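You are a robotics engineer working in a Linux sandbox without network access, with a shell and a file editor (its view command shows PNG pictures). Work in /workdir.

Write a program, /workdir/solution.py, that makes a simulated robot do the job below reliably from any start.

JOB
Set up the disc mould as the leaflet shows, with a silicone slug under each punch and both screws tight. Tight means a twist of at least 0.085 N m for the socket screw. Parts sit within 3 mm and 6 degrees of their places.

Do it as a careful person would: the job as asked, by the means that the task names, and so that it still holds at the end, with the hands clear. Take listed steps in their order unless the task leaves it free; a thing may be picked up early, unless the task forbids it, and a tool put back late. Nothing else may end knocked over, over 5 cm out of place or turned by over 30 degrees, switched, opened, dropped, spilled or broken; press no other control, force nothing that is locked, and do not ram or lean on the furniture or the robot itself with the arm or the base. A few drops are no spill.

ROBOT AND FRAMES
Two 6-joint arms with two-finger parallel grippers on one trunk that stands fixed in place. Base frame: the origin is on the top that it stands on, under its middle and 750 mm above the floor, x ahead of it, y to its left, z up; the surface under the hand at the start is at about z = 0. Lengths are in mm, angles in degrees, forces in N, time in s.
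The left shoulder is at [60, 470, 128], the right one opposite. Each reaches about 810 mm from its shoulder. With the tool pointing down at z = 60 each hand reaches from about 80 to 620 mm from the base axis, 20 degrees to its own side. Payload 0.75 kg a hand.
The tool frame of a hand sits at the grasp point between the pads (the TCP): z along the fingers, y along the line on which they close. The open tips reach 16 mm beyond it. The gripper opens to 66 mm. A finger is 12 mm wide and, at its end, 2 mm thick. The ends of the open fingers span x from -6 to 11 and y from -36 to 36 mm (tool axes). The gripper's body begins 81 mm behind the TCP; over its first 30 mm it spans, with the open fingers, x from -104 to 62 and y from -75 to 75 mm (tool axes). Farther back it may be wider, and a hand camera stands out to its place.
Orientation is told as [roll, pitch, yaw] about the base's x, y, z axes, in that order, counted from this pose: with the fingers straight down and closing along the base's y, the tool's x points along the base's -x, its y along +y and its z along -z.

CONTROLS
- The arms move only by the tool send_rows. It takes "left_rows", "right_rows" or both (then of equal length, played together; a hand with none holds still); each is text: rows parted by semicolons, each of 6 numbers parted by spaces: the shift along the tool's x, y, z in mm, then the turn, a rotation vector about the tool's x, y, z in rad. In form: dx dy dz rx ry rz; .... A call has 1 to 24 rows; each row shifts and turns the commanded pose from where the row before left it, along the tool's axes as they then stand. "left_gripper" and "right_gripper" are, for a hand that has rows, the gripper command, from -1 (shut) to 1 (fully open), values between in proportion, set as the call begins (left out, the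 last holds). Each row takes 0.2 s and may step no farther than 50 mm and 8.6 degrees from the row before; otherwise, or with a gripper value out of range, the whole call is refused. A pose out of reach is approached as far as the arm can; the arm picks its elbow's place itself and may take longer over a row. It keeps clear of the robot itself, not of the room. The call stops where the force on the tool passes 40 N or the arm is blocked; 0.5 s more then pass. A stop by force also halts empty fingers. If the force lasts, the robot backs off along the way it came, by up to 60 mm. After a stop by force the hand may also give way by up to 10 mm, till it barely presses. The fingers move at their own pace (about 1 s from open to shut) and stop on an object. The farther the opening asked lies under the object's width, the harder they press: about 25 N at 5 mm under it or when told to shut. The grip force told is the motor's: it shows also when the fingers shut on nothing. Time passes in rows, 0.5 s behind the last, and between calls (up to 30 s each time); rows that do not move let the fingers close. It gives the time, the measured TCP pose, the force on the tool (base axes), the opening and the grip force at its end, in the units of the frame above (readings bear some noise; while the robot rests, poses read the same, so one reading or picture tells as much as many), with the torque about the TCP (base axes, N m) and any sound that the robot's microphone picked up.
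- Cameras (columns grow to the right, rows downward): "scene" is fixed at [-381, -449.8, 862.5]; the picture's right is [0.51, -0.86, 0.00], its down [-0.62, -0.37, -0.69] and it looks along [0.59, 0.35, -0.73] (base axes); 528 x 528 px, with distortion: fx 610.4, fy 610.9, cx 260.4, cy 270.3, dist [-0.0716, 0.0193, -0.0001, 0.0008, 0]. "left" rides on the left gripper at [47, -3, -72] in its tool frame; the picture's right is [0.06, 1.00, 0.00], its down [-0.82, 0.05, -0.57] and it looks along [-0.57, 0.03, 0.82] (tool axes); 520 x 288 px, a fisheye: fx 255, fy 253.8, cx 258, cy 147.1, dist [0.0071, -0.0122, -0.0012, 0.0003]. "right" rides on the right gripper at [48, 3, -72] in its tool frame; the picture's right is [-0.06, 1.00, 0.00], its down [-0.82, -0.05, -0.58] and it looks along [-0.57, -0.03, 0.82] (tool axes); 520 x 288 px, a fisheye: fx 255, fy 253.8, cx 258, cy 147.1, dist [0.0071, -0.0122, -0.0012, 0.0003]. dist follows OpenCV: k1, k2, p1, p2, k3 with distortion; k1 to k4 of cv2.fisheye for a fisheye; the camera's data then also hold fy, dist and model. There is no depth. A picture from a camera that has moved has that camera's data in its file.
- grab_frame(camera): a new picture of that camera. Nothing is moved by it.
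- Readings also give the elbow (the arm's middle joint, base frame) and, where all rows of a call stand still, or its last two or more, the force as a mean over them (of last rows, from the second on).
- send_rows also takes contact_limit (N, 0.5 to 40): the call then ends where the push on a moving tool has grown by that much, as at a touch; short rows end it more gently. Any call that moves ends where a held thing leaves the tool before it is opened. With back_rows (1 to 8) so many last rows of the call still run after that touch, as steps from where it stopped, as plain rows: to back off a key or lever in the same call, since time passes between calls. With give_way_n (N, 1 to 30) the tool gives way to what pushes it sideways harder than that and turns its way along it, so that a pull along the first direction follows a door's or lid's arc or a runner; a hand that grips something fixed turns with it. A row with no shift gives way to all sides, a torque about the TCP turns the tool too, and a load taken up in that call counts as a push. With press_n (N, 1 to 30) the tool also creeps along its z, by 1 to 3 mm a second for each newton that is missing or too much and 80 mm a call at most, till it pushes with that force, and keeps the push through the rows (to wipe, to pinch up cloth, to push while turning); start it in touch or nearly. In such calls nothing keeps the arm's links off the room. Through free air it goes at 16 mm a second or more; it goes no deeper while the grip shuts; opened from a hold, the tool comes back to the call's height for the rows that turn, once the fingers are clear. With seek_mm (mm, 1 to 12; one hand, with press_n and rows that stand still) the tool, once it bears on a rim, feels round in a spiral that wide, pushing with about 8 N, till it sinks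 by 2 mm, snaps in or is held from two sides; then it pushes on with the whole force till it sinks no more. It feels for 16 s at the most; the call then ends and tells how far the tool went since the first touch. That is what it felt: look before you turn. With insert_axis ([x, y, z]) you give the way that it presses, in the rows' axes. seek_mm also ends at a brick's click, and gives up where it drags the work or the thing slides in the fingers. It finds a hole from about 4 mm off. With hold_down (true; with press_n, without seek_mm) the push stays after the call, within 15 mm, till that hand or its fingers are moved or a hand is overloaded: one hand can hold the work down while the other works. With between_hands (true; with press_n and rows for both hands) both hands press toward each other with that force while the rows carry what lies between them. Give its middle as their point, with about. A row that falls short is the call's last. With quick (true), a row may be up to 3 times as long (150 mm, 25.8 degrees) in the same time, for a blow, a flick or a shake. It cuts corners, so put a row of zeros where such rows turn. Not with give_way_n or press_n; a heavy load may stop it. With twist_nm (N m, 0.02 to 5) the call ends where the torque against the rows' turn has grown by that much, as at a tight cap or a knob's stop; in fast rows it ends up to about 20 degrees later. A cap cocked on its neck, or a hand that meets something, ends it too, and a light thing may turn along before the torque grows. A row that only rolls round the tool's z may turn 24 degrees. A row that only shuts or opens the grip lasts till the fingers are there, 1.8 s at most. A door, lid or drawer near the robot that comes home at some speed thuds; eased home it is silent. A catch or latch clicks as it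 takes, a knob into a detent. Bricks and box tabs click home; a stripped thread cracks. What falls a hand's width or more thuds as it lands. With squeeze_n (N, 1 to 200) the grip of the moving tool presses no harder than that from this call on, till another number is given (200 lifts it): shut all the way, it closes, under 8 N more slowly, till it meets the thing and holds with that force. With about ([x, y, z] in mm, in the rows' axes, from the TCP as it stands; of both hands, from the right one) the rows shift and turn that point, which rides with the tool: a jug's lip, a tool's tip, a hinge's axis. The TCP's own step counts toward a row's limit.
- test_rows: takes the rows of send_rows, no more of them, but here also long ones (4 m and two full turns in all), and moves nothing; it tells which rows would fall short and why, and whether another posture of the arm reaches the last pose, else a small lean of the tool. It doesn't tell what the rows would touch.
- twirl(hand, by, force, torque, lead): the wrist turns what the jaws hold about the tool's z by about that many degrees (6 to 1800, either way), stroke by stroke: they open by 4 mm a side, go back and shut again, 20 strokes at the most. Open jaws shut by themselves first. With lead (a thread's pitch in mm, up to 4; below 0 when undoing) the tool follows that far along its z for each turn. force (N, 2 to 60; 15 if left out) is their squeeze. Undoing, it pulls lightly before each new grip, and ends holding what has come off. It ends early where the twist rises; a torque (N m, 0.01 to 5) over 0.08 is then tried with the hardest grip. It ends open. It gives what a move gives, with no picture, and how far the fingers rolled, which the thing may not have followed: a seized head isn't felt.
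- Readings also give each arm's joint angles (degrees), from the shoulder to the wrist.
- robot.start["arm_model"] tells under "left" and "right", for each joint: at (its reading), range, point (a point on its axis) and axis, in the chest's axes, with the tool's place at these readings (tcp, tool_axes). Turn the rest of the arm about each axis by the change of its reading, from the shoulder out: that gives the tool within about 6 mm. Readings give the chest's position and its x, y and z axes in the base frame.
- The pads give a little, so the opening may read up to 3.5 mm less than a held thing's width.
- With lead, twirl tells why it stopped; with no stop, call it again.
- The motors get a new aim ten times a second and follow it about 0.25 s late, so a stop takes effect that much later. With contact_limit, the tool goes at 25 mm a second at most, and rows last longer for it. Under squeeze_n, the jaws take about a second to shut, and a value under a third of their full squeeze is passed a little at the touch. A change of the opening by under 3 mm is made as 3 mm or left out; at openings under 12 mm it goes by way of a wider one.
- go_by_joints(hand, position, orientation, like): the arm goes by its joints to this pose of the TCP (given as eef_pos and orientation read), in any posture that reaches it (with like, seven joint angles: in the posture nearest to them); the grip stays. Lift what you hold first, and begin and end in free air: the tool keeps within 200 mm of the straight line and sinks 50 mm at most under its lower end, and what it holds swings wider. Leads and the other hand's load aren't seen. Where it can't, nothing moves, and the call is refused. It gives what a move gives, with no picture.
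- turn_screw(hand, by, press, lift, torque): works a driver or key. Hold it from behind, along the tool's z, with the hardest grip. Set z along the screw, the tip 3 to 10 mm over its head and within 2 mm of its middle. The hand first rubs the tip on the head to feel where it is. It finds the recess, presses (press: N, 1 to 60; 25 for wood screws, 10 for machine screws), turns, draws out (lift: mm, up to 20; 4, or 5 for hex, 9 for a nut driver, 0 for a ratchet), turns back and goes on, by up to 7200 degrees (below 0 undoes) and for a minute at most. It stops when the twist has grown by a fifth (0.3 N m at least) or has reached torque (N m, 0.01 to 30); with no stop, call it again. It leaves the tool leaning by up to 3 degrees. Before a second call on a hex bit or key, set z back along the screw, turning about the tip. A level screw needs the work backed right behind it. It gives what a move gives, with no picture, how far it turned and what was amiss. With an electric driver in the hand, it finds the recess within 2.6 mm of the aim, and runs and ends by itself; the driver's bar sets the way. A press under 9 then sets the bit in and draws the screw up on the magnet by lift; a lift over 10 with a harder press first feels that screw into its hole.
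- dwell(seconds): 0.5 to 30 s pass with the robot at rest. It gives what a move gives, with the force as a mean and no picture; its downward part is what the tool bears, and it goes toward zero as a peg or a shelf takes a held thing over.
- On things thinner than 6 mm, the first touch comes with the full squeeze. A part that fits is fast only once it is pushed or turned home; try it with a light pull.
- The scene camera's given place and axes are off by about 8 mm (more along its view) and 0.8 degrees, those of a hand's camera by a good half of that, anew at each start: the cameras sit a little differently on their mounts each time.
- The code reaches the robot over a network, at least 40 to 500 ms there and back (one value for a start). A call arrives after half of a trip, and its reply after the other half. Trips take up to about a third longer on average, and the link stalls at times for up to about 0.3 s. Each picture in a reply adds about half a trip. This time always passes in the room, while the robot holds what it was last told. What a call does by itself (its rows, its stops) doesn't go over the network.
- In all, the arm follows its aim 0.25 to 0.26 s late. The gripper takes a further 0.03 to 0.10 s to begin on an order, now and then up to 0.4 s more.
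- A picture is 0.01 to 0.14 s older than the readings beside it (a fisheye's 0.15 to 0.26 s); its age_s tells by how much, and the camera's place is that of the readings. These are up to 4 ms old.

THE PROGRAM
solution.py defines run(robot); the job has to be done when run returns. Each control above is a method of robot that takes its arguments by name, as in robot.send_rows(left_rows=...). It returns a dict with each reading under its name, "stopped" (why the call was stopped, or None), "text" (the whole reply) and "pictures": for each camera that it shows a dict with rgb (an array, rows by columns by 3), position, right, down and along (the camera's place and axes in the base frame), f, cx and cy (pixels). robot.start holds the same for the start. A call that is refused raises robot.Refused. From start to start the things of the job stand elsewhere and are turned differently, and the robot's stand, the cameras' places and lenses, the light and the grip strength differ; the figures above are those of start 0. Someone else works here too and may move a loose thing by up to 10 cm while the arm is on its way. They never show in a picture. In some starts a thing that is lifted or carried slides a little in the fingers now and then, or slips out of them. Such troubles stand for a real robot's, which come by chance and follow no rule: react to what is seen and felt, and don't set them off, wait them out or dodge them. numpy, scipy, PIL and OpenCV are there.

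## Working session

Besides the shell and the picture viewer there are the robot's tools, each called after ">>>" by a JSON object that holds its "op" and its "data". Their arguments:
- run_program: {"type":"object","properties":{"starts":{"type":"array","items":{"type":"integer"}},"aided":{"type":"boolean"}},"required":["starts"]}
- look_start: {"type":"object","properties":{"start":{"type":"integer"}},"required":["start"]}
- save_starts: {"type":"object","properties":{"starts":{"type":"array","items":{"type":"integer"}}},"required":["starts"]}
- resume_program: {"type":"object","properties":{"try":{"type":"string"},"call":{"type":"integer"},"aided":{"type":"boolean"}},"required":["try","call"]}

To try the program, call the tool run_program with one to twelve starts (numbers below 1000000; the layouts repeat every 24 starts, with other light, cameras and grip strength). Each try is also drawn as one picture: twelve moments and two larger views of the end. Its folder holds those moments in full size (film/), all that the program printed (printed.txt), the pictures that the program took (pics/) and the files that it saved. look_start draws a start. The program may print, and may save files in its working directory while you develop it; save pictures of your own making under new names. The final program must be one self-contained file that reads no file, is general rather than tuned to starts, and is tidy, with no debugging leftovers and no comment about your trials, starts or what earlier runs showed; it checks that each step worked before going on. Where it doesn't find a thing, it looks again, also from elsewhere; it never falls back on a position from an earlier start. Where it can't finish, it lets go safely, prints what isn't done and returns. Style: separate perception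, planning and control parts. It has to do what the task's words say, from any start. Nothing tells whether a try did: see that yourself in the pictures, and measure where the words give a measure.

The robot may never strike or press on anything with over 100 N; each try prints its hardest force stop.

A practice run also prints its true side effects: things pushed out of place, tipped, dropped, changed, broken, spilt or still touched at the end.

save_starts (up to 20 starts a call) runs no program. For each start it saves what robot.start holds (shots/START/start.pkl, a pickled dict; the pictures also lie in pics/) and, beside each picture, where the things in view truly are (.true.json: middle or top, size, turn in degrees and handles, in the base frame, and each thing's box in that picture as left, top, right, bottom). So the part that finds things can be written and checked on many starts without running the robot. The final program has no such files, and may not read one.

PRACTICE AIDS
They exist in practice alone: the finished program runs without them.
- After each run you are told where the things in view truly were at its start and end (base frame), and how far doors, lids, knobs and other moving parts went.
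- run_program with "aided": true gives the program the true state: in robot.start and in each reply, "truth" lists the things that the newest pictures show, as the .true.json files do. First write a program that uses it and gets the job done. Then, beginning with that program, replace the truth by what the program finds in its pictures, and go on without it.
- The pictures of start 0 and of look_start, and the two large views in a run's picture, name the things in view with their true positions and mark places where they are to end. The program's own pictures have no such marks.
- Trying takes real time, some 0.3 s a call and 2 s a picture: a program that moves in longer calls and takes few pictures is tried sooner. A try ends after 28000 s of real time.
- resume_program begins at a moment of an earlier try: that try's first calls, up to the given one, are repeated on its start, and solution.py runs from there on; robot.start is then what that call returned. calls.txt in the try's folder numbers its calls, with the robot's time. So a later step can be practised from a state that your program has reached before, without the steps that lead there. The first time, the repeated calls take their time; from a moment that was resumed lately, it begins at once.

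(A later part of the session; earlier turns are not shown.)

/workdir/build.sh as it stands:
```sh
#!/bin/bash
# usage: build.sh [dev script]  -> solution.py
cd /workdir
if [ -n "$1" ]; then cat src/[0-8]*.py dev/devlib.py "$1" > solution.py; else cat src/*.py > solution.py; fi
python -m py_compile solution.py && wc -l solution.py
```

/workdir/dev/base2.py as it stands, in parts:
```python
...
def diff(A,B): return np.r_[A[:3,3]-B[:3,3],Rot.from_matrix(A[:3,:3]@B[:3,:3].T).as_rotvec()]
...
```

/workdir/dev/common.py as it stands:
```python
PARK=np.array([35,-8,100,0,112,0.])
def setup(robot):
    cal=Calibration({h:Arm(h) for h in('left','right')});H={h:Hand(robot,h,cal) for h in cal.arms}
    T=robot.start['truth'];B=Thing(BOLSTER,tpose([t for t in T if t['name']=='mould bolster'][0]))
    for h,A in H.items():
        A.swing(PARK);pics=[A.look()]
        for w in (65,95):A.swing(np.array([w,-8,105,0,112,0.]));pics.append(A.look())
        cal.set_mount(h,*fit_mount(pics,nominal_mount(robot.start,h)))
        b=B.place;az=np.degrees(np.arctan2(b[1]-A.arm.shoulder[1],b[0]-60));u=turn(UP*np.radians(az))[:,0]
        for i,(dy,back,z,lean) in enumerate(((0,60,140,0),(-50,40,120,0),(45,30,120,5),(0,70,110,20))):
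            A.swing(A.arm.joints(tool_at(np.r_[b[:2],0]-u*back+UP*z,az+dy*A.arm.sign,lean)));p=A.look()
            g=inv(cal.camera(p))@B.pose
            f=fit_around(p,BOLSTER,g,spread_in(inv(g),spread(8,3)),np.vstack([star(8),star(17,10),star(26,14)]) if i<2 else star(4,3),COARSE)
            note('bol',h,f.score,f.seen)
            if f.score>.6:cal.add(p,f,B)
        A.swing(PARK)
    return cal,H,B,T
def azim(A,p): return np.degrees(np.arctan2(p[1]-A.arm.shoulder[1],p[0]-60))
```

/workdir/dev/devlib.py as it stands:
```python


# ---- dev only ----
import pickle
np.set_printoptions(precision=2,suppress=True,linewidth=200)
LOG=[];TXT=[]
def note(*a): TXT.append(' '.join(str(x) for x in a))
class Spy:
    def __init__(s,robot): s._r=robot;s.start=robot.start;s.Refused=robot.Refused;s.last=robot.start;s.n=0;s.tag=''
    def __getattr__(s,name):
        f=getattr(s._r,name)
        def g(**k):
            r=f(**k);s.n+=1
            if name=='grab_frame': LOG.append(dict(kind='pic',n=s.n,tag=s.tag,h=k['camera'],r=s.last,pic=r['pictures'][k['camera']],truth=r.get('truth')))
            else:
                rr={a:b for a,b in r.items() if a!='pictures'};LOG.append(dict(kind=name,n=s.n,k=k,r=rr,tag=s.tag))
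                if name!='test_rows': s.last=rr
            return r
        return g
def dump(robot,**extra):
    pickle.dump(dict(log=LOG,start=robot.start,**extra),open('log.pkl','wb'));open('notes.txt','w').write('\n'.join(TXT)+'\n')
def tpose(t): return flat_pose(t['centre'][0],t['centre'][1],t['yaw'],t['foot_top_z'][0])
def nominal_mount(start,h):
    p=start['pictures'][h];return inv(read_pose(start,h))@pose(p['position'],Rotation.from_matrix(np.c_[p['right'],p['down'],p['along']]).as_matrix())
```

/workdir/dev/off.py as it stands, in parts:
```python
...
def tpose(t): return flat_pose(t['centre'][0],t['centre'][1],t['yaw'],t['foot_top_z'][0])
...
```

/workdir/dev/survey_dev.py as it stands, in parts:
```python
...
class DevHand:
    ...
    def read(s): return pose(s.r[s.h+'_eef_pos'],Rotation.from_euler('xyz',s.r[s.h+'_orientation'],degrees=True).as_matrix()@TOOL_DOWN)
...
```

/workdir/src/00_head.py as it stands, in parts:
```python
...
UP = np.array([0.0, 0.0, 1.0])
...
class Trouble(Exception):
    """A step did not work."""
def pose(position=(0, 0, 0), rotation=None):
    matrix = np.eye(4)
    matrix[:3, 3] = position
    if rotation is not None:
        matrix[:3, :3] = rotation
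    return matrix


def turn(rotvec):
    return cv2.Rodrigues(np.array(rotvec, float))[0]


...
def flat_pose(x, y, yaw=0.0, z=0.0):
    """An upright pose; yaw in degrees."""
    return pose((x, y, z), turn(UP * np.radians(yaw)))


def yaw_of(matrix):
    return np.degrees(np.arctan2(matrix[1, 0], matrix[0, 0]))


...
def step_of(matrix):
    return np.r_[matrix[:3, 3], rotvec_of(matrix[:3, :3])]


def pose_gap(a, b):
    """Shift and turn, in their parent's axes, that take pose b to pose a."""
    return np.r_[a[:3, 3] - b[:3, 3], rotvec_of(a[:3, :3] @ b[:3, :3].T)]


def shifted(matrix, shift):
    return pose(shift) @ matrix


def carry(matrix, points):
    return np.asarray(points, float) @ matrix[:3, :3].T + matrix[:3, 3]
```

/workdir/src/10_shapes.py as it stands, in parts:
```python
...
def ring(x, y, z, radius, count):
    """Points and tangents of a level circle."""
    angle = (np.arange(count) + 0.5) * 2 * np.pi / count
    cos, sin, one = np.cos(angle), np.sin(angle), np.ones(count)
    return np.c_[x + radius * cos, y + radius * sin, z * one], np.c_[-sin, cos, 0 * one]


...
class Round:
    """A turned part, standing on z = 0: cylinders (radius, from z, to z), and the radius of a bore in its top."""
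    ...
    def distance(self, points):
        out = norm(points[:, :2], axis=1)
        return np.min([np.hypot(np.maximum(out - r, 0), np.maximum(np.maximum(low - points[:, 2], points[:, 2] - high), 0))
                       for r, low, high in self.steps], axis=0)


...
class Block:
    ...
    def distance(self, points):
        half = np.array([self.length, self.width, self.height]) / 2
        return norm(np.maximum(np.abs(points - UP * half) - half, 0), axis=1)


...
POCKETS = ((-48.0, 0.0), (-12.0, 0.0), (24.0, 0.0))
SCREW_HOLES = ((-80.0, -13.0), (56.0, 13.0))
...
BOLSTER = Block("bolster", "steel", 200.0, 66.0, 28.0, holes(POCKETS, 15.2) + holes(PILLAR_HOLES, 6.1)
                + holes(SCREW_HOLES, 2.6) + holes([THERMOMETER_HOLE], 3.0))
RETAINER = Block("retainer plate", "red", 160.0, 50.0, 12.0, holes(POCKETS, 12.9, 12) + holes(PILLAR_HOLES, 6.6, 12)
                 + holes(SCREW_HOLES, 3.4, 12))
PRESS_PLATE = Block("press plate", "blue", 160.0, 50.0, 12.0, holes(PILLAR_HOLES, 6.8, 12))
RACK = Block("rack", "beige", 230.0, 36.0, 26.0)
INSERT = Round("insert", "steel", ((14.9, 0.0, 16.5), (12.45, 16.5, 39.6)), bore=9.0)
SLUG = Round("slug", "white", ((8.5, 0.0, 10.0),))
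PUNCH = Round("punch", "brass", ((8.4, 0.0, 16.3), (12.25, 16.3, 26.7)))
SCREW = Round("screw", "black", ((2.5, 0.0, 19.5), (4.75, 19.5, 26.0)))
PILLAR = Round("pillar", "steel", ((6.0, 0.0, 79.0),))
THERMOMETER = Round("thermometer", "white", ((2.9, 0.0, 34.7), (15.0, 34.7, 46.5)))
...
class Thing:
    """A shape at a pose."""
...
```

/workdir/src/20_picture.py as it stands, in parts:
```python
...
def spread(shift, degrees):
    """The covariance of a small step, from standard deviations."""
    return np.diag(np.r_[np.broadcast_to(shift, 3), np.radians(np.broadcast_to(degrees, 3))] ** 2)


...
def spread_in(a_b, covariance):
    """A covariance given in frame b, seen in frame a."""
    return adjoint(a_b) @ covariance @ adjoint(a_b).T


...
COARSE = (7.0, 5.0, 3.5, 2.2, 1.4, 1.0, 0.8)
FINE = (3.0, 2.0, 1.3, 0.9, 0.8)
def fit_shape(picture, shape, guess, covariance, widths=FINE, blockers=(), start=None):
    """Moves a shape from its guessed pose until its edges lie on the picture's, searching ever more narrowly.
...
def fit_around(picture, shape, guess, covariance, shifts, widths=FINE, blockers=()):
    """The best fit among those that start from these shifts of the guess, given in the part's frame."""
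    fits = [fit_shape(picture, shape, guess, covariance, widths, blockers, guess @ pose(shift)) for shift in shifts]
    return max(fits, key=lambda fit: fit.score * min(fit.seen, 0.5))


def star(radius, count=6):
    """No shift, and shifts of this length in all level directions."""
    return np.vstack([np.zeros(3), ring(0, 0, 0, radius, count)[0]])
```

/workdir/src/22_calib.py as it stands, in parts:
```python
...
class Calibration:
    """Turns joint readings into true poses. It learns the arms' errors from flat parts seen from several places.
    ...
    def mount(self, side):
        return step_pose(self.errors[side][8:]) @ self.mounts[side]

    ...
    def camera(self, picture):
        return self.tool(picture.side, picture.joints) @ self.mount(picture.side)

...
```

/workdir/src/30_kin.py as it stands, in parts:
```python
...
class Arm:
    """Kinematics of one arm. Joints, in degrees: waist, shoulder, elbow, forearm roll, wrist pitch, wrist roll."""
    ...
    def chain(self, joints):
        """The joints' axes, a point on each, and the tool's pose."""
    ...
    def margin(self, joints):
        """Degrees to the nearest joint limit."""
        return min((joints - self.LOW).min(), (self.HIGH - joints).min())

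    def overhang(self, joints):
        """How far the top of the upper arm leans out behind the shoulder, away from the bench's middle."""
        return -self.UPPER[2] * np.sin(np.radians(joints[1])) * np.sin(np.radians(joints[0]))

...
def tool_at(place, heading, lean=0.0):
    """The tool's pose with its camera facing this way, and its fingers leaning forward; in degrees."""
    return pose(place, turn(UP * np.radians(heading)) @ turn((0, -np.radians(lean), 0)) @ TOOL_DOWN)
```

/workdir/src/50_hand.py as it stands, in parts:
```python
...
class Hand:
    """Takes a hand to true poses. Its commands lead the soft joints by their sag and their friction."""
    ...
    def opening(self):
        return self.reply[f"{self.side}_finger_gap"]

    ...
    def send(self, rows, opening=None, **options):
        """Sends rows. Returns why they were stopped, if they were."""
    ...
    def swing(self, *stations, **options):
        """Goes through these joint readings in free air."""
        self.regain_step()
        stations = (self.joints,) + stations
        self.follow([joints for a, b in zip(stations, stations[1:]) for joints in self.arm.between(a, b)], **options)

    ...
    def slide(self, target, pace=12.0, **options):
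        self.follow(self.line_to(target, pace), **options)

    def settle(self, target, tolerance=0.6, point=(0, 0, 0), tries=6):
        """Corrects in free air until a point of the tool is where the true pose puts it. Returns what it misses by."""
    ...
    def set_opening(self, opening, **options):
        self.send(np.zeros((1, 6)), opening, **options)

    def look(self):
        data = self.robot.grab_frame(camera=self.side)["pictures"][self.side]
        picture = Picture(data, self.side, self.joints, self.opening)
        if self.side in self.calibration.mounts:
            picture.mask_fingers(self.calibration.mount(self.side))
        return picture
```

View /workdir/tmp/a.png

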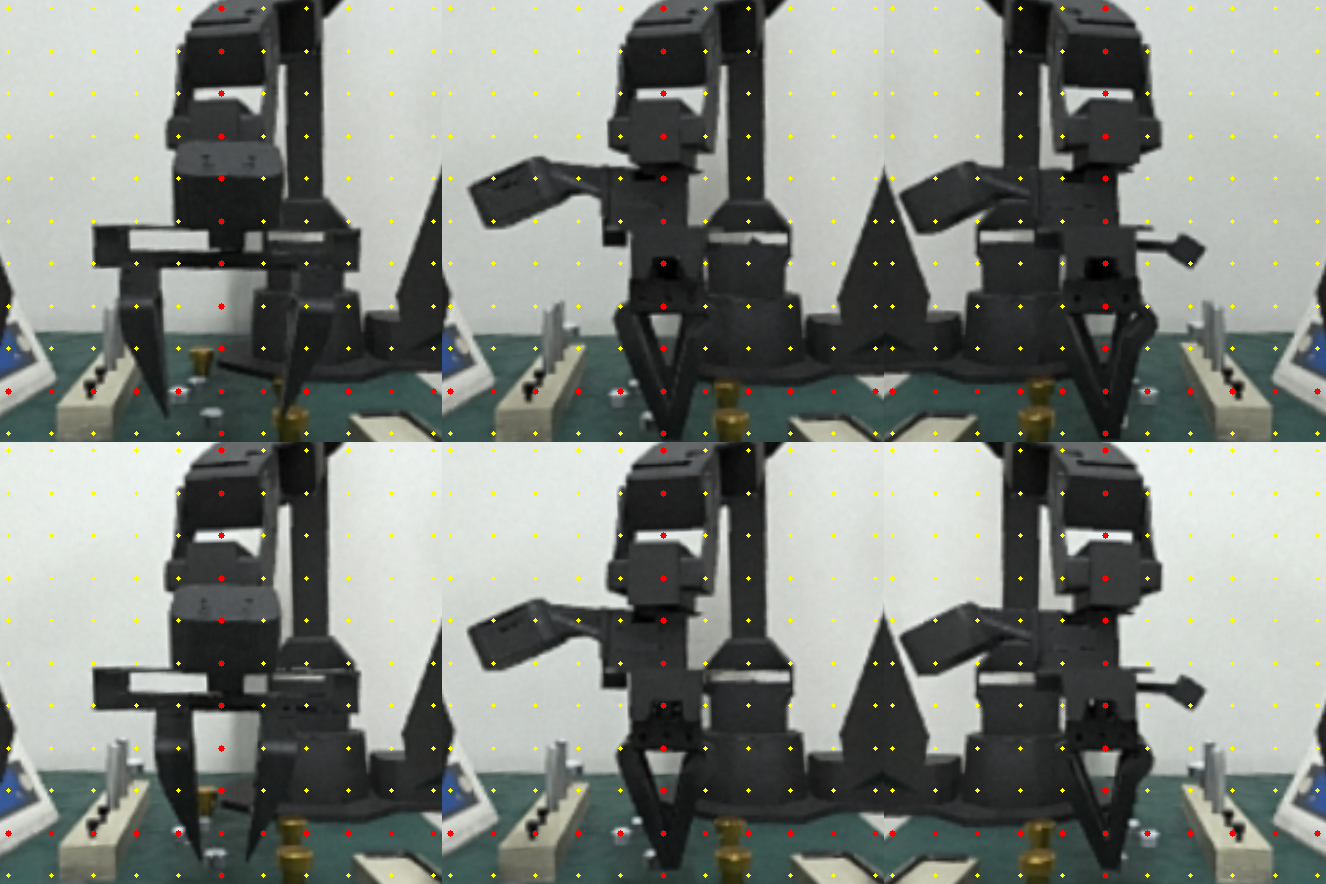

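```bash
cd /workdir
cat > src/32_plan.py <<'E'


# ======================================================================================================
# Planning: clearances and paths
# ======================================================================================================

# Balls (x, y, z, radius) that cover the gripper, in the tool's frame; a finger's y counts from the half opening.
FINGER_BALLS = np.array([(0.5, 1, 14.5, 1.8), (6.5, 1, 14.5, 1.8), (-1, 2.5, 8, 3), (7, 2.5, 8, 3), (-3, 4.5, 0, 4.5),
                         (7, 4.5, 0, 4.5), (-5, 7, -10, 7), (8, 7, -10, 7), (-9, 11, -25, 11), (8, 11, -25, 11),
                         (-12, 13, -45, 16), (12, 13, -45, 16), (0, 13, -62, 20)], float)
BODY_BALLS = np.array([(0, y, -85, 26) for y in (-62, -31, 0, 31, 62)]
                      + [(x, y, z, 30) for x, z in ((-95, -117), (-68, -122)) for y in (-10, 10)]
                      + [(-35, 0, -115, 32), (48, 0, -82, 19), (0, 0, -120, 40), (0, 0, -160, 40), (0, 0, -200, 42)], float)
LINK_RADIUS = 38.0
MOST_OVERHANG = {"left": 150.0, "right": 48.0}

MAST = (Thing(Round("mast", "grey", ((51.0, 0.0, 42.0), (37.0, 42.0, 102.0))), pose()),
        Thing(Round("pole", "grey", ((21.0, 0.0, 600.0),)), pose((-3, 0, 95), turn((0, np.radians(-18), 0)))))
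ARM_FOOT = Round("arm's foot", "black", ((100.0, 0.0, 20.0), (58.0, 20.0, 85.0), (45.0, 85.0, 150.0)))


class Space:
    """The room that one hand has among obstacles, with its fingers so far open and perhaps a thing in them."""

    def __init__(self, side, obstacles, opening, held=None):
        self.side, self.arm = side, Arm(side)
        self.obstacles = [*obstacles, *MAST, Thing(ARM_FOOT, pose(self.arm.shoulder * (1, 1, 0)))]
        fingers = FINGER_BALLS + (0, opening / 2, 0, 0)
        self.balls = np.vstack([fingers, fingers * (1, -1, 1, 1), BODY_BALLS])
        if held is not None:
            skin = carry(held.pose, held.shape.skin())
            self.balls = np.vstack([self.balls, np.c_[skin, np.full(len(skin), 4.0)]])

    def clearance(self, postures):
        """For each posture, the least gap to anything. Past a joint limit it is below zero."""
        centres, limits = [], []
        for joints in postures:
            _, points, tool = self.arm.chain(joints)
            forearm = points[2] + np.linspace(0, 0.85, 6)[:, None] * (points[4] - points[2])
            centres.append(np.vstack([carry(tool, self.balls[:, :3]), forearm]))
            limits.append(min(5 * self.arm.margin(joints), MOST_OVERHANG[self.side] - self.arm.overhang(joints)))
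        centres, radii = np.array(centres), np.r_[self.balls[:, 3], np.full(6, LINK_RADIUS)]
        gaps = np.where(radii > 10, centres[..., 2], np.inf)
        flat = centres.reshape(-1, 3)
        for thing in self.obstacles:
            gaps = np.minimum(gaps, thing.shape.distance(carry(inv(thing.pose), flat)).reshape(gaps.shape))
        limits = np.array(limits)
        return np.minimum((gaps - radii).min(1), np.where(limits < 0, limits, np.inf))

    def postures(self, tools):
        """Joints for tool poses, and their clearances; out of reach they are far below zero."""
        postures = [self.arm.joints(tool) for tool in tools]
        reached = [norm(pose_gap(self.arm.tool(joints), tool)[:3]) < 0.5 for joints, tool in zip(postures, tools)]
        return np.array(postures), np.where(reached, self.clearance(postures), -100.0)

    def passable(self, start, end, slack):
        """Whether the way keeps its distance; near its ends, as much as these ends have will do."""
        count = int(np.abs((end - start) / (3, 3, 3, 8, 6, 10)).max()) + 3
        gaps = self.clearance(np.linspace(start, end, count))
        steps = np.arange(count)
        return np.all(gaps >= np.minimum(slack, np.minimum(gaps[0] + 2 * steps, gaps[-1] + 2 * steps[::-1]) - 1.5))

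    def stations(self, start, end):
        """Postures that a path from start to end may go by, the shortest detours first."""
        over = [self.arm.joints(shifted(self.arm.tool(joints), shift + UP * rise))
                for joints in (start, (start + end) / 2, end) for rise in (35, 80, 130)
                for shift in [0 * UP, *ring(0, 0, 0, 0.8 * rise, 6)[0]]]
        high = [np.array([waist, shoulder, elbow, 0, pitch, roll])
                for waist in (start[0], (start[0] + end[0]) / 2, end[0], 40, 65)
                for shoulder, elbow, pitch in ((-8, 100, 105), (-8, 85, 110), (5, 85, 100))
                for roll in (start[5], (start[5] + end[5]) / 2, end[5])]
        options = np.array(over + high)
        options = options[self.clearance(options) > 20]
        return sorted(options, key=lambda via: effort(start, via) + effort(via, end))

    def path(self, start, end):
        """Stations in joint space after the start."""
        for slack in (20.0, 8.0):
            if self.passable(start, end, slack):
                return [end]
            stations = self.stations(start, end)
            outward, inward = [], []
            for via in stations:
                leaves, arrives = self.passable(start, via, slack), self.passable(via, end, slack)
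                if leaves and arrives:
                    return [via, end]
                outward += [via] * bool(leaves)
                inward += [via] * bool(arrives)
            for first, second in sorted(itertools.product(outward[:12], inward[:12]), key=lambda pair: effort(*pair)):
                if self.passable(first, second, slack):
                    return [first, second, end]
        raise Trouble(f"the {self.side} arm finds no free way")


def effort(start, end):
    return norm((end - start) * (1, 1, 1, 0.4, 0.5, 0.15))


# ======================================================================================================
# Planning: grasps
# ======================================================================================================

@dataclass(frozen=True)
class Handling:
    """How a kind of part is taken and set in. Heights count from the part's foot."""
    side: str
    tips: float      # the height at which the fingertips grip
    width: float     # the part's width there
    opening: float   # the fingers' opening while they come down around it
    rise: float      # how far it is lifted straight up
    squeeze: float = 200.0


HANDLING = {
    INSERT: Handling("left", 27.0, 25.0, 44.0, 45.0),
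    RETAINER: Handling("left", 4.0, 50.0, 66.0, 50.0),
    PRESS_PLATE: Handling("left", 4.0, 50.0, 66.0, 50.0),
    SCREW: Handling("right", 21.0, 9.5, 26.0, 30.0),
    SLUG: Handling("right", 5.5, 17.0, 34.0, 40.0),
    PUNCH: Handling("right", 19.5, 24.5, 42.0, 40.0),
    PILLAR: Handling("right", 64.0, 12.0, 30.0, 36.0),
    THERMOMETER: Handling("right", 38.5, 30.0, 48.0, 36.0),
}
PINCH = np.array([3.0, 0.0, 15.5])
LEANS = (0, 8, 16, 24, 32, -8, -16, -24)
HOVER = 26.0


def grasp_pose(shape, part, heading, lean):
    """The tool's pose that grips an upright part."""
    return tool_at(part[:3, 3] + UP * HANDLING[shape].tips, heading, lean) @ pose(-PINCH)


def headings_for(shape, part):
    if isinstance(shape, Block):
        return yaw_of(part) + np.array([0.0, 180.0])
    return np.arange(0.0, 360.0, 15.0)


def strain(space, tool, rises):
    """How ill a tool pose, and the way up from it, suits the arm; infinite where it will not do."""
    postures, gaps = space.postures([shifted(tool, UP * rise) for rise in rises])
    if gaps.min() < 1.0 or np.abs(np.diff(postures, axis=0)).max() > 60:
        return np.inf
    waist, shoulder, elbow, forearm, pitch, roll = postures[0]
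    return (12 / gaps.min() + (forearm / 25) ** 2 + abs(roll) / 70 + (max(50 - elbow, 0) / 12) ** 2
            + (max(40 - pitch, 0) / 12) ** 2 + 4 / (1 + min(space.arm.margin(joints) for joints in postures)))


def best_heading(space, shape, part, lean, rises, headings=None):
    """The strain and the heading of the easiest grasp with this lean."""
    headings = headings_for(shape, part) if headings is None else headings
    return min((strain(space, grasp_pose(shape, part, heading, lean), rises), heading) for heading in headings)


def plan_grasp(thing, seat, depth, obstacles):
    """The lean, and the heading for taking a part, that also suit its seat."""
    shape, handling = thing.shape, HANDLING[thing.shape]
    others = [other for other in obstacles if other is not thing]
    taking = Space(handling.side, others, handling.opening)
    setting = Space(handling.side, others, handling.width + 6)
    best = (np.inf, 0, 0)
    for lean in LEANS:
        if abs(lean) / 6 >= best[0]:
            continue
        cost, heading = best_heading(taking, shape, thing.pose, lean, (0, 12, HOVER, handling.rise))
        if cost < best[0]:
            turned = [heading - yaw_of(thing.pose) + yaw_of(seat) + half for half in (0, 180)]
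            cost += best_heading(setting, shape, seat, lean, (0, depth + 8, depth + HOVER),
                                 turned if isinstance(shape, Block) else None)[0]
            best = min(best, (cost + abs(lean) / 6, lean, heading))
    if not np.isfinite(best[0]):
        raise Trouble(f"no grasp suits the {shape.name}")
    return best[1:]
E
cat > dev/e4.py <<'E'
NAMES={'cavity insert':INSERT,'retainer plate':RETAINER,'press plate':PRESS_PLATE,'brass punch':PUNCH,'silicone slug':SLUG,'socket screw':SCREW,'guide pillar':PILLAR,'stem thermometer':THERMOMETER}
def seen_from(cam,things): return [Thing(t.shape,inv(cam)@t.pose) for t in things]
def travel(A,tool,obst,held=None):
    sp=Space(A.side,obst,A.opening,held);cal=A.calibration
    path=sp.path(A.arm.joints(A.tool),A.arm.joints(tool))
    A.swing(*[cal.joints(A.side,A.arm.tool(q)) for q in path])
def locate(A,t,obst,sd):
    p=A.look();cam=A.calibration.camera(p)
    f=fit_around(p,t.shape,inv(cam)@t.pose,spread((sd,sd,1),(.3,.3,3)),star(sd),COARSE,seen_from(cam,[o for o in obst if o is not t and o.shape not in(RACK,) ]))
    X=cam@f.pose;note(' loc',t.shape.name,'%.2f %.2f'%(f.score,f.seen),X[:3,3]-t.place)
    if f.score>.4: t.pose=flat_pose(X[0,3],X[1,3],yaw_of(X),X[2,3])
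def inhand(A,held,p=None):
    p=p or A.look();m=A.calibration.mount(A.side);g=inv(m)@held.pose
    piv=inv(held.pose)@pose(PINCH);cov=spread_in(piv,spread((1.5,.5,1.2),(1.5,4,3)))
    f=fit_around(p,held.shape,g,cov,star(1.5,4),FINE);new=m@f.pose
    d=step_of(inv(pose(PINCH))@new@inv(held.pose)@pose(PINCH));note(' held %.2f %.2f'%(f.score,f.seen),d*[1,1,1,57,57,57],'gap',A.opening);held.pose=new;return p
def pick(A,t,seat,depth,W):
    h=HANDLING[t.shape];lean,hd=plan_grasp(t,seat,depth,W);note('pick',t.shape.name,lean,hd)
    y0=yaw_of(t.pose)
    G=lambda:grasp_pose(t.shape,t.pose,hd+(yaw_of(t.pose)-y0 if isinstance(t.shape,Block) else 0),lean)
    A.set_opening(h.opening);top=t.shape.height-h.tips
    travel(A,shifted(G(),UP*(top+HOVER)),W);locate(A,t,W,5)
    A.slide(shifted(G(),UP*(top+6)));locate(A,t,W,1.5)
    A.slide(G(),6);m=A.settle(G(),1.0,PINCH,3);note(' at',m,pose_gap(A.tool,G())*[1,1,1,57,57,57])
    A.set_opening(0,squeeze_n=h.squeeze);note(' shut',A.opening,A.reply[A.side+'_gripper_force'])
    held=Thing(t.shape,inv(G())@t.pose);held.pose[:3,3]+=(inv(A.tool)@t.pose)[:3,3]*[1,0,1]-held.pose[:3,3]*[1,0,1];W.remove(t)
    A.slide(shifted(A.tool,UP*h.rise),8);inhand(A,held);return held,lean
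def place(A,held,lean,B,local,depth,W):
    cal=A.calibration;sh=held.shape;h=HANDLING[sh];seat=B.pose@local
    if isinstance(sh,Block):
        opts=[(strain(Space(A.side,W,h.width+6),seat@flat_pose(0,0,a)@inv(held.pose),(0,depth+8)),a) for a in(0,180)];a=min(opts)[1]
    else:
        _,hd=best_heading(Space(A.side,W,h.width+6),sh,seat,lean,(0,depth+8,depth+HOVER))
        a=hd+180-yaw_of(seat@inv(held.pose))
    local=local@flat_pose(0,0,a)
    T=lambda up:shifted(B.pose@local@inv(held.pose),UP*up)
    travel(A,T(depth+HOVER),W,held)
    for up in (depth+HOVER,depth+6):
        A.slide(T(up));p=inhand(A,held);cam=cal.camera(p)
        bl=seen_from(cam,[o for o in W if o is not B])+[Thing(sh,inv(cal.mount(A.side))@held.pose)]
        g=inv(cam)@B.pose;f=fit_shape(p,BOLSTER,g,spread_in(inv(g),spread(1,.3)),FINE,bl)
        hole=local[:3,3]+UP*depth;d=carry(cam@f.pose,hole)-carry(B.pose,hole);note(' bolster %.2f %.2f'%(f.score,f.seen),d,step_of(inv(g)@f.pose)[3:]*57)
    T=lambda up:shifted(B.pose@local@inv(held.pose),UP*up+d)
    m=A.settle(T(depth+3),.7,held.place,4);st=lambda:step_of(inv(shifted(B.pose@local,d))@A.tool@held.pose)*[1,1,1,57,57,57]
    note(' over',st(),A.force)
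    axis=(A.tool[:3,:3].T@-UP).tolist()
    r=A.send(np.zeros((2,6)),press_n=8,seek_mm=3,insert_axis=axis);note(' seek',r,st(),A.force,A.reply['clock']);note('   ',A.reply['text'].split('clock')[0],[k for k in A.reply if 'left' not in k and 'right' not in k])
    inhand(A,held);note(' now',st())
    A.set_opening(h.width+8);A.slide(shifted(A.tool,UP*(sh.height-h.tips+25)),8);A.look()
    W.append(Thing(sh,B.pose@local))
def run(robot):
    robot=Spy(robot);cal=None
    try:
        cal,H,B,T=setup(robot)
        T={(t['name'],tuple(t['centre'])):t for t in T+[t for e in LOG for t in (e.get('truth') or [])]}.values()
        W=[B]+[Thing(NAMES[t['name']],tpose(t)) for t in T if t['name'] in NAMES]
        for k,(x,y) in enumerate(POCKETS[::-1]):
            A=H['left'];t=[t for t in W if t.shape is INSERT and t.place[2]<5][0];robot.tag='ins%d'%k
            local=flat_pose(x,y,0,11.5);held,lean=pick(A,t,B.pose@local,16.5,W);place(A,held,lean,B,local,16.5,W)
        t=[t for t in W if t.shape is RETAINER][0];local=flat_pose(-12,0,0,28);robot.tag='ret'
        held,lean=pick(A,t,B.pose@local,23,W);place(A,held,lean,B,local,23,W)
    finally: dump(robot,cal=(cal.errors,cal.mounts),B=B.pose)
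E
cat dev/common.py dev/e4.py > tmp/e.py; ./build.sh tmp/e.py
```

```text
1049 solution.py
```

>>> {"op": "run_program", "data": {"starts": [0], "aided": true}}

```text
start 0: the program ran to its end; ended at 219 s after 136 calls; force stops 0; side effects: none; picture: runs/010_start0/film.png
truly, at the start (base frame, mm): mould bolster middle [206.0, -31.0, 14.0], turned -53.0 degrees; cavity insert middle [71.0, 120.0, 20.0], turned -108.0 degrees; silicone slug middle [161.0, -240.0, 6.0], turned -119.0 degrees; brass punch middle [105.0, -194.0, 14.0], turned -66.0 degrees; cavity insert middle [74.0, 179.0, 20.0], turned -60.0 degrees; silicone slug middle [193.0, -302.0, 6.0], turned -57.0 degrees; brass punch middle [99.0, -280.0, 14.0], turned -79.0 degrees; silicone slug middle [179.0, -339.0, 6.0], turned -87.0 degrees; brass punch middle [178.0, -400.0, 14.0], turned -81.0 degrees; retainer plate middle [176.0, 216.0, 6.0], turned -89.0 degrees; press plate middle [280.0, 218.0, 6.0], turned -115.0 degrees; guide pillar middle [257.0, -312.0, 44.0], turned -88.0 degrees; guide pillar middle [259.0, -362.0, 44.0], turned -88.0 degrees; stem thermometer middle [262.0, -420.0, 28.0], turned -88.0 degrees; socket screw middle [253.0, -222.0, 26.0], turned -88.0 degrees; socket screw middle [255.0, -264.0, 26.0], turned -88.0 degrees
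truly, at the end (base frame, mm): mould bolster middle [206.0, -31.0, 14.0], turned -53.0 degrees; cavity insert middle [220.0, -49.0, 30.0], turned -88.0 degrees; silicone slug middle [161.0, -240.0, 6.0], turned -119.0 degrees; brass punch middle [105.0, -194.0, 14.0], turned -66.0 degrees; cavity insert middle [198.0, -20.0, 30.0], turned -42.0 degrees; silicone slug middle [193.0, -302.0, 6.0], turned -57.0 degrees; brass punch middle [99.0, -280.0, 14.0], turned -79.0 degrees; cavity insert middle [177.0, 8.0, 30.0], turned -102.0 degrees; silicone slug middle [179.0, -339.0, 6.0], turned -87.0 degrees; brass punch middle [178.0, -400.0, 14.0], turned -81.0 degrees; retainer plate middle [198.0, -20.0, 34.0], turned -53.0 degrees; press plate middle [280.0, 218.0, 6.0], turned -115.0 degrees; guide pillar middle [257.0, -312.0, 44.0], turned -88.0 degrees; guide pillar middle [259.0, -362.0, 44.0], turned -88.0 degrees; stem thermometer middle [262.0, -420.0, 28.0], turned -88.0 degrees; socket screw middle [253.0, -222.0, 26.0], turned -88.0 degrees
```

```bash
cd /workdir && tail -n +9 runs/010_start0/notes.txt
```

```text
pick insert 0 270.0
 loc insert 0.75 1.00 [ 1.68 -1.54 -0.72]
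 loc insert 0.75 1.00 [-0.14 -0.37  0.1 ]
 at 1.508319495103124 [ 0.26  1.4  -0.19  0.32  0.12  0.19]
 shut 24.1 25.3
 held 0.68 0.77 [-0.33  0.08  0.26 -0.34 -0.58 -0.05] gap 24.1
 held 0.68 0.78 [-0.04  0.04  0.11  0.01  0.08 -0.03] gap 24.1
 bolster 0.90 0.29 [ 0.6  -0.02 -0.06] [ 0.09  0.06 -0.  ]
 held 0.73 0.78 [ 0.01 -0.05 -0.04  0.14 -0.03  0.05] gap 24.1
 bolster 0.90 0.28 [ 0.64 -0.59  0.28] [ 0.04 -0.01 -0.01]
 over [-2.3  -0.89 19.33 -0.09  0.09  0.  ] [  5.4 -20.3  -2.3]
 seek stopped in row 2 (left hand): it sank and bears again, or is held from two sides; the commanded pose is now the measured one [ 2.54  1.07 -2.74  0.51 -1.83  0.08] [ 3.5 -9.2  3.8] 84.7
     ['stopped', 'text', 'clock', 'chest position', 'chest axes', 'truth', 'pictures']
 held 0.71 0.76 [ 0.04  0.05 -0.22  0.4   4.42 -0.04] gap 23.8
 now [ 0.51  0.26 -2.62 -1.24  2.25  0.1 ]
pick insert 0 270.0
 loc insert 0.73 1.00 [ 2.72 -1.66 -1.11]
 loc insert 0.73 1.00 [-0.39  0.26  0.31]
 at 0.6050034475289461 [ 0.13  0.59  0.01 -0.    0.05 -0.13]
 shut 24.5 25.0
 held 0.66 0.78 [-0.14  0.05 -0.13  0.19 -0.3  -0.01] gap 24.5
 held 0.71 0.78 [ 0.11  0.02 -0.31  0.26 -0.26 -0.  ] gap 24.5
 bolster 0.91 0.36 [ 0.48 -0.08  0.04] [ 0.06  0.07 -0.04]
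 held 0.70 0.78 [ 0.07 -0.06 -0.16  0.15 -0.05  0.02] gap 24.5
 bolster 0.86 0.32 [ 0.5  -0.15  0.31] [0.06 0.07 0.02]
 over [ 0.2   0.07 15.96 -0.05  0.12 -0.29] [  3.  -13.4  -3.5]
 seek None [ 2.92 -1.82 -5.58  0.08 -2.02  3.53] [ 3.  12.6  6.5] 133.9
     ['stopped', 'text', 'clock', 'chest position', 'chest axes', 'truth', 'pictures']
 held 0.71 0.78 [ 1.55  0.21 -2.42 -0.39  1.05 -0.05] gap 24.5
 now [ 1.19 -0.6  -3.2   0.92 -1.29  3.6 ]
pick insert 0 285.0
 loc insert 0.74 1.00 [ 3.   -1.74 -1.88]
 loc insert 0.74 1.00 [-0.06 -0.02  0.09]
 at 1.276660034407311 [-0.09  0.61 -1.08  0.29  0.04  0.01]
 shut 24.5 24.7
 held 0.77 0.78 [-0.22  0.08 -0.41 -0.   -0.64  0.04] gap 24.5
 held 0.70 0.78 [ 0.14 -0.11 -0.29 -0.36  0.21 -0.05] gap 24.5
 bolster 0.91 0.36 [ 0.24 -0.42  0.04] [ 0.01  0.08 -0.05]
 held 0.71 0.78 [ 0.05  0.11 -0.14  0.13  0.03  0.05] gap 24.5
 bolster 0.90 0.33 [ 0.2  -0.57  0.47] [-0.    0.08 -0.02]
 over [ 0.46  1.63 20.03  0.08 -0.17  0.13] [ 2.  -9.4 -1.8]
 seek stopped in row 2 (left hand): it sank and bears again, or is held from two sides; the commanded pose is now the measured one [ 1.95  0.75 -3.79  0.61 -1.15 -0.26] [-1.1  0.6 -1. ] 176.5
     ['stopped', 'text', 'clock', 'chest position', 'chest axes', 'truth', 'pictures']
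 held 0.68 0.76 [-0.06  0.   -1.12 -0.19  3.2  -0.01] gap 24.5
 now [ 0.72  0.2  -2.62 -0.72  1.76 -0.26]
pick retainer plate 0 -89.0
 loc retainer plate 0.97 0.70 [ 1.08 -1.21  0.48]
 loc retainer plate 0.97 0.71 [0.25 0.22 0.67]
 at 0.7578076690515365 [-0.15  0.32 -0.67  0.01 -0.07  0.19]
 shut 49.6 24.5
 held 0.95 0.69 [ 0.05  0.06  0.12 -0.65 -0.07  0.43] gap 49.6
 held 0.94 0.69 [-0.01 -0.    0.06  0.22  0.01  0.05] gap 49.6
 bolster 0.00 0.00 [0. 0. 0.] [-0.  0.  0.]
 held 0.94 0.69 [ 0.03 -0.   -0.04 -0.06 -0.02 -0.02] gap 49.6
 bolster 0.00 0.00 [0. 0. 0.] [ 0. -0.  0.]
 over [ 0.16 -1.01 27.35 -0.1   0.08  0.1 ] [ 0.7 -2.6 -1.2]
 seek stopped in row 2 (left hand): it sank and bears again, or is held from two sides; the commanded pose is now the measured one [-0.52 -0.11  0.23 -0.56 -1.85  0.72] [ 0.1 -4.4  3.2] 215.1
     ['stopped', 'text', 'clock', 'chest position', 'chest axes', 'truth', 'pictures']
 held 0.73 0.69 [ 0.29  0.04 -0.4  -0.26  1.86  0.01] gap 49.6
 now [-0.92 -0.06  0.59 -0.33  0.01  0.68]
```

```bash
cd /workdir && tail -3 runs/010_start0/calls.txt; python - <<'E'
s=open('dev/e4.py').read()
s=s[:s.index('def run(robot)')]
open('dev/e4lib.py','w').write(s)
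E
cat > dev/e5.py <<'E'
def park(A,W): travel(A,A.arm.tool(PARK),W)
def run(robot):
    robot=Spy(robot);cal=None
    try:
        d=pickle.load(open('/workdir/runs/010_start0/log.pkl','rb'))
        cal=Calibration({h:Arm(h) for h in('left','right')});cal.errors,cal.mounts=d['cal'];H={h:Hand(robot,h,cal) for h in cal.arms};B=Thing(BOLSTER,d['B'])
        W=[B]+[Thing(NAMES[t['name']],shifted(tpose(t),(-2,-1.5,0))) for t in d['start']['truth'] if t['name'] in NAMES and t['name'] not in('cavity insert','retainer plate')]
        W+=[Thing(INSERT,B.pose@flat_pose(x,y,0,10)) for x,y in POCKETS]+[Thing(RETAINER,B.pose@flat_pose(-12,0,0,28))]
        park(H['left'],W);A=H['right']
        for k,(x,y) in enumerate(SCREW_HOLES):
            t=[t for t in W if t.shape is SCREW and t.place[2]<20][0];robot.tag='screw%d'%k
            local=flat_pose(x,y,0,28);held,lean=pick(A,t,B.pose@local,12,W);place(A,held,lean,B,local,12,W)
        t=W[-1];robot.tag='twirl';W.remove(t)
        _,hd=best_heading(Space('right',W,20),SCREW,t.pose,0,(0,20));G=lambda up:tool_at(t.place+UP*(20.5+15.5+up),hd)
        travel(A,G(20),W);A.look();A.slide(G(0),5);note(A.settle(G(0),.6),pose_gap(A.tool,G(0)),robot.n)
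        for i in range(4):
            A.reply=r=robot.twirl(hand='right',by=900,lead=1.0,torque=.12);note(r['stopped'],r['text'].split('clock')[0],[(k,r[k]) for k in r if 'left' not in k and 'right' not in k and k not in('text','truth','pictures') and 'chest' not in k],pose_gap(A.tool,G(0))*[1,1,1,57,57,57],A.opening,A.force)
            r=robot.grab_frame(camera='right');note([t for t in r['truth'] if 'screw' in t['name']])
    finally: dump(robot,cal=(cal.errors,cal.mounts),B=B.pose)
E
cat dev/common.py dev/e4lib.py dev/e5.py > tmp/e.py; ./build.sh tmp/e.py
```

```text
134 216.7 s send_rows
135 218.5 s send_rows
136 218.8 s grab_frame
1056 solution.py
```

>>> {"op": "resume_program", "data": {"try": "010_start0", "call": 136, "aided": true}}

```text
start 0: the program ran to its end; ended at 338 s after 70 calls; force stops 0; side effects: none; picture: runs/011_start0/film.png
truly, at the start (base frame, mm): mould bolster middle [206.0, -31.0, 14.0], turned -53.0 degrees; cavity insert middle [71.0, 120.0, 20.0], turned -108.0 degrees; silicone slug middle [161.0, -240.0, 6.0], turned -119.0 degrees; brass punch middle [105.0, -194.0, 14.0], turned -66.0 degrees; cavity insert middle [74.0, 179.0, 20.0], turned -60.0 degrees; silicone slug middle [193.0, -302.0, 6.0], turned -57.0 degrees; brass punch middle [99.0, -280.0, 14.0], turned -79.0 degrees; silicone slug middle [179.0, -339.0, 6.0], turned -87.0 degrees; brass punch middle [178.0, -400.0, 14.0], turned -81.0 degrees; retainer plate middle [176.0, 216.0, 6.0], turned -89.0 degrees; press plate middle [280.0, 218.0, 6.0], turned -115.0 degrees; guide pillar middle [257.0, -312.0, 44.0], turned -88.0 degrees; guide pillar middle [259.0, -362.0, 44.0], turned -88.0 degrees; stem thermometer middle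 [262.0, -420.0, 28.0], turned -88.0 degrees; socket screw middle [253.0, -222.0, 26.0], turned -88.0 degrees; socket screw middle [255.0, -264.0, 26.0], turned -88.0 degrees
truly, at the end (base frame, mm): mould bolster middle [206.0, -31.0, 14.0], turned -53.0 degrees; cavity insert middle [220.0, -49.0, 30.0], turned -88.0 degrees; silicone slug middle [161.0, -240.0, 6.0], turned -119.0 degrees; brass punch middle [105.0, -194.0, 14.0], turned -66.0 degrees; cavity insert middle [198.0, -20.0, 30.0], turned -42.0 degrees; silicone slug middle [193.0, -302.0, 6.0], turned -57.0 degrees; brass punch middle [99.0, -280.0, 14.0], turned -79.0 degrees; cavity insert middle [177.0, 8.0, 30.0], turned -102.0 degrees; silicone slug middle [179.0, -339.0, 6.0], turned -87.0 degrees; brass punch middle [178.0, -400.0, 14.0], turned -81.0 degrees; retainer plate middle [198.0, -20.0, 34.0], turned -53.0 degrees; press plate middle [280.0, 218.0, 6.0], turned -115.0 degrees; guide pillar middle [257.0, -313.0, 44.0], turned -87.0 degrees; guide pillar middle [259.0, -363.0, 44.0], turned -87.0 degrees; socket screw middle [146.0, 58.0, 13.0], turned 41.0 degrees; socket screw middle [229.0, -82.0, 23.0], turned -82.0 degrees
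```

```bash
cd /workdir && ls runs | tail -2; cat runs/011*/notes.txt
```

```text
010_start0
011_start0
pick screw 0 60.0
 loc screw 0.72 1.00 [-0.92 -0.68 -0.14]
 loc screw 0.65 1.00 [-0.2  0.  -0.1]
 at 0.45589979500111155 [-0.16 -0.33  0.17 -0.14  0.14 -0.09]
 shut 8.5 25.0
 held 0.85 0.61 [-0.11  0.14 -0.06 -1.4  -1.83 -0.15] gap 8.5
 held 0.83 0.62 [-0.17 -0.07 -0.11 -0.19  0.56  0.05] gap 8.5
 bolster 0.84 0.20 [ 0.24  1.22 -1.96] [-0.04 -0.04  0.34]
 held 0.75 0.62 [ 0.06 -0.02  0.15 -0.45  1.36 -0.04] gap 8.5
 bolster 0.93 0.19 [ 0.27  1.   -0.18] [ 0.06 -0.11  0.31]
 over [-1.3  -0.06 15.63  0.19  0.24  0.  ] [ -2.4 -11.4  -1.6]
 seek None [-7.89  4.19  7.42  0.71  2.05 -1.8 ] [-0.9  9.1 14.5] 266.0
     ['stopped', 'text', 'clock', 'chest position', 'chest axes', 'truth', 'pictures']
 held 0.69 0.62 [ 1.01 -0.45 -0.05  0.98  1.11  0.5 ] gap 8.5
 now [-6.25  4.09  7.39  0.93  0.61 -2.36]
pick screw 0 75.0
 loc screw 0.72 1.00 [-2.34 -0.52 -0.03]
 loc screw 0.73 1.00 [0.2  0.09 0.02]
 at 0.6329112972401935 [ 0.38 -0.23  0.5   0.39 -0.08 -0.06]
 shut 8.8 25.1
 held 0.81 0.63 [-0.31  0.23 -0.15 -0.23 -1.57  0.01] gap 8.8
 held 0.66 0.62 [ 0.07  0.01 -0.05 -0.43  0.76 -0.05] gap 8.8
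 bolster 0.97 0.23 [-0.2   0.05  0.39] [-0.01  0.01  0.1 ]
 held 0.61 0.58 [-0.06 -0.36  0.1  -0.16 -0.32  0.04] gap 8.8
 bolster 0.97 0.21 [-0.21  0.09  0.53] [0.01 0.01 0.1 ]
 over [-1.22  0.23 14.74 -0.11  0.21  0.25] [ 0.   0.8 -5.6]
 seek None [-7.91  2.52  6.8   0.88  2.94  0.3 ] [-1.7 -3.4  9.6] 311.8
     ['stopped', 'text', 'clock', 'chest position', 'chest axes', 'truth', 'pictures']
 held 0.63 0.60 [-0.1   0.04 -0.8   0.2  -2.35  0.03] gap 8.5
 now [-8.8   2.81  7.67  1.76  5.13  0.31]
1.928295995709455 [ 0.74  1.62  0.74  0.   -0.   -0.  ] 62
the jaws are shut, and hold nothing  [('stopped', 'the jaws are shut, and hold nothing'), ('clock', 329.0), ('fingers rolled', 0.0), ('strokes', 0)] [ 0.31  0.73  0.45  0.19 -0.22 -0.08] 0.0 [ 2.1  5.1 -2.5]
[{'name': 'socket screw', 'centre': [146.0, 58.0, 13.0], 'size': [10.0, 10.0, 26.0], 'yaw': 41.0, 'tilt': 180, 'foot_top_z': [0.0, 26.0]}]
the jaws are shut, and hold nothing  [('stopped', 'the jaws are shut, and hold nothing'), ('clock', 331.7), ('fingers rolled', 0.0), ('strokes', 0)] [ 0.3   0.73  0.85  0.19 -0.22 -0.08] 0.0 [ 2.7  5.3 -1.1]
[{'name': 'socket screw', 'centre': [146.0, 58.0, 13.0], 'size': [10.0, 10.0, 26.0], 'yaw': 41.0, 'tilt': 180, 'foot_top_z': [0.0, 26.0]}]
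the jaws are shut, and hold nothing  [('stopped', 'the jaws are shut, and hold nothing'), ('clock', 334.4), ('fingers rolled', 0.0), ('strokes', 0)] [ 0.51  0.72  1.04  0.27 -0.27 -0.08] 0.0 [ 1.7  4.5 -0.9]
[{'name': 'socket screw', 'centre': [146.0, 58.0, 13.0], 'size': [10.0, 10.0, 26.0], 'yaw': 41.0, 'tilt': 180, 'foot_top_z': [0.0, 26.0]}]
the jaws are shut, and hold nothing  [('stopped', 'the jaws are shut, and hold nothing'), ('clock', 337.1), ('fingers rolled', 0.0), ('strokes', 0)] [ 0.5   0.63  1.33  0.27 -0.27 -0.08] 0.0 [ 1.2  4.1 -1.8]
[{'name': 'socket screw', 'centre': [146.0, 58.0, 13.0], 'size': [10.0, 10.0, 26.0], 'yaw': 41.0, 'tilt': 180, 'foot_top_z': [0.0, 26.0]}]
```

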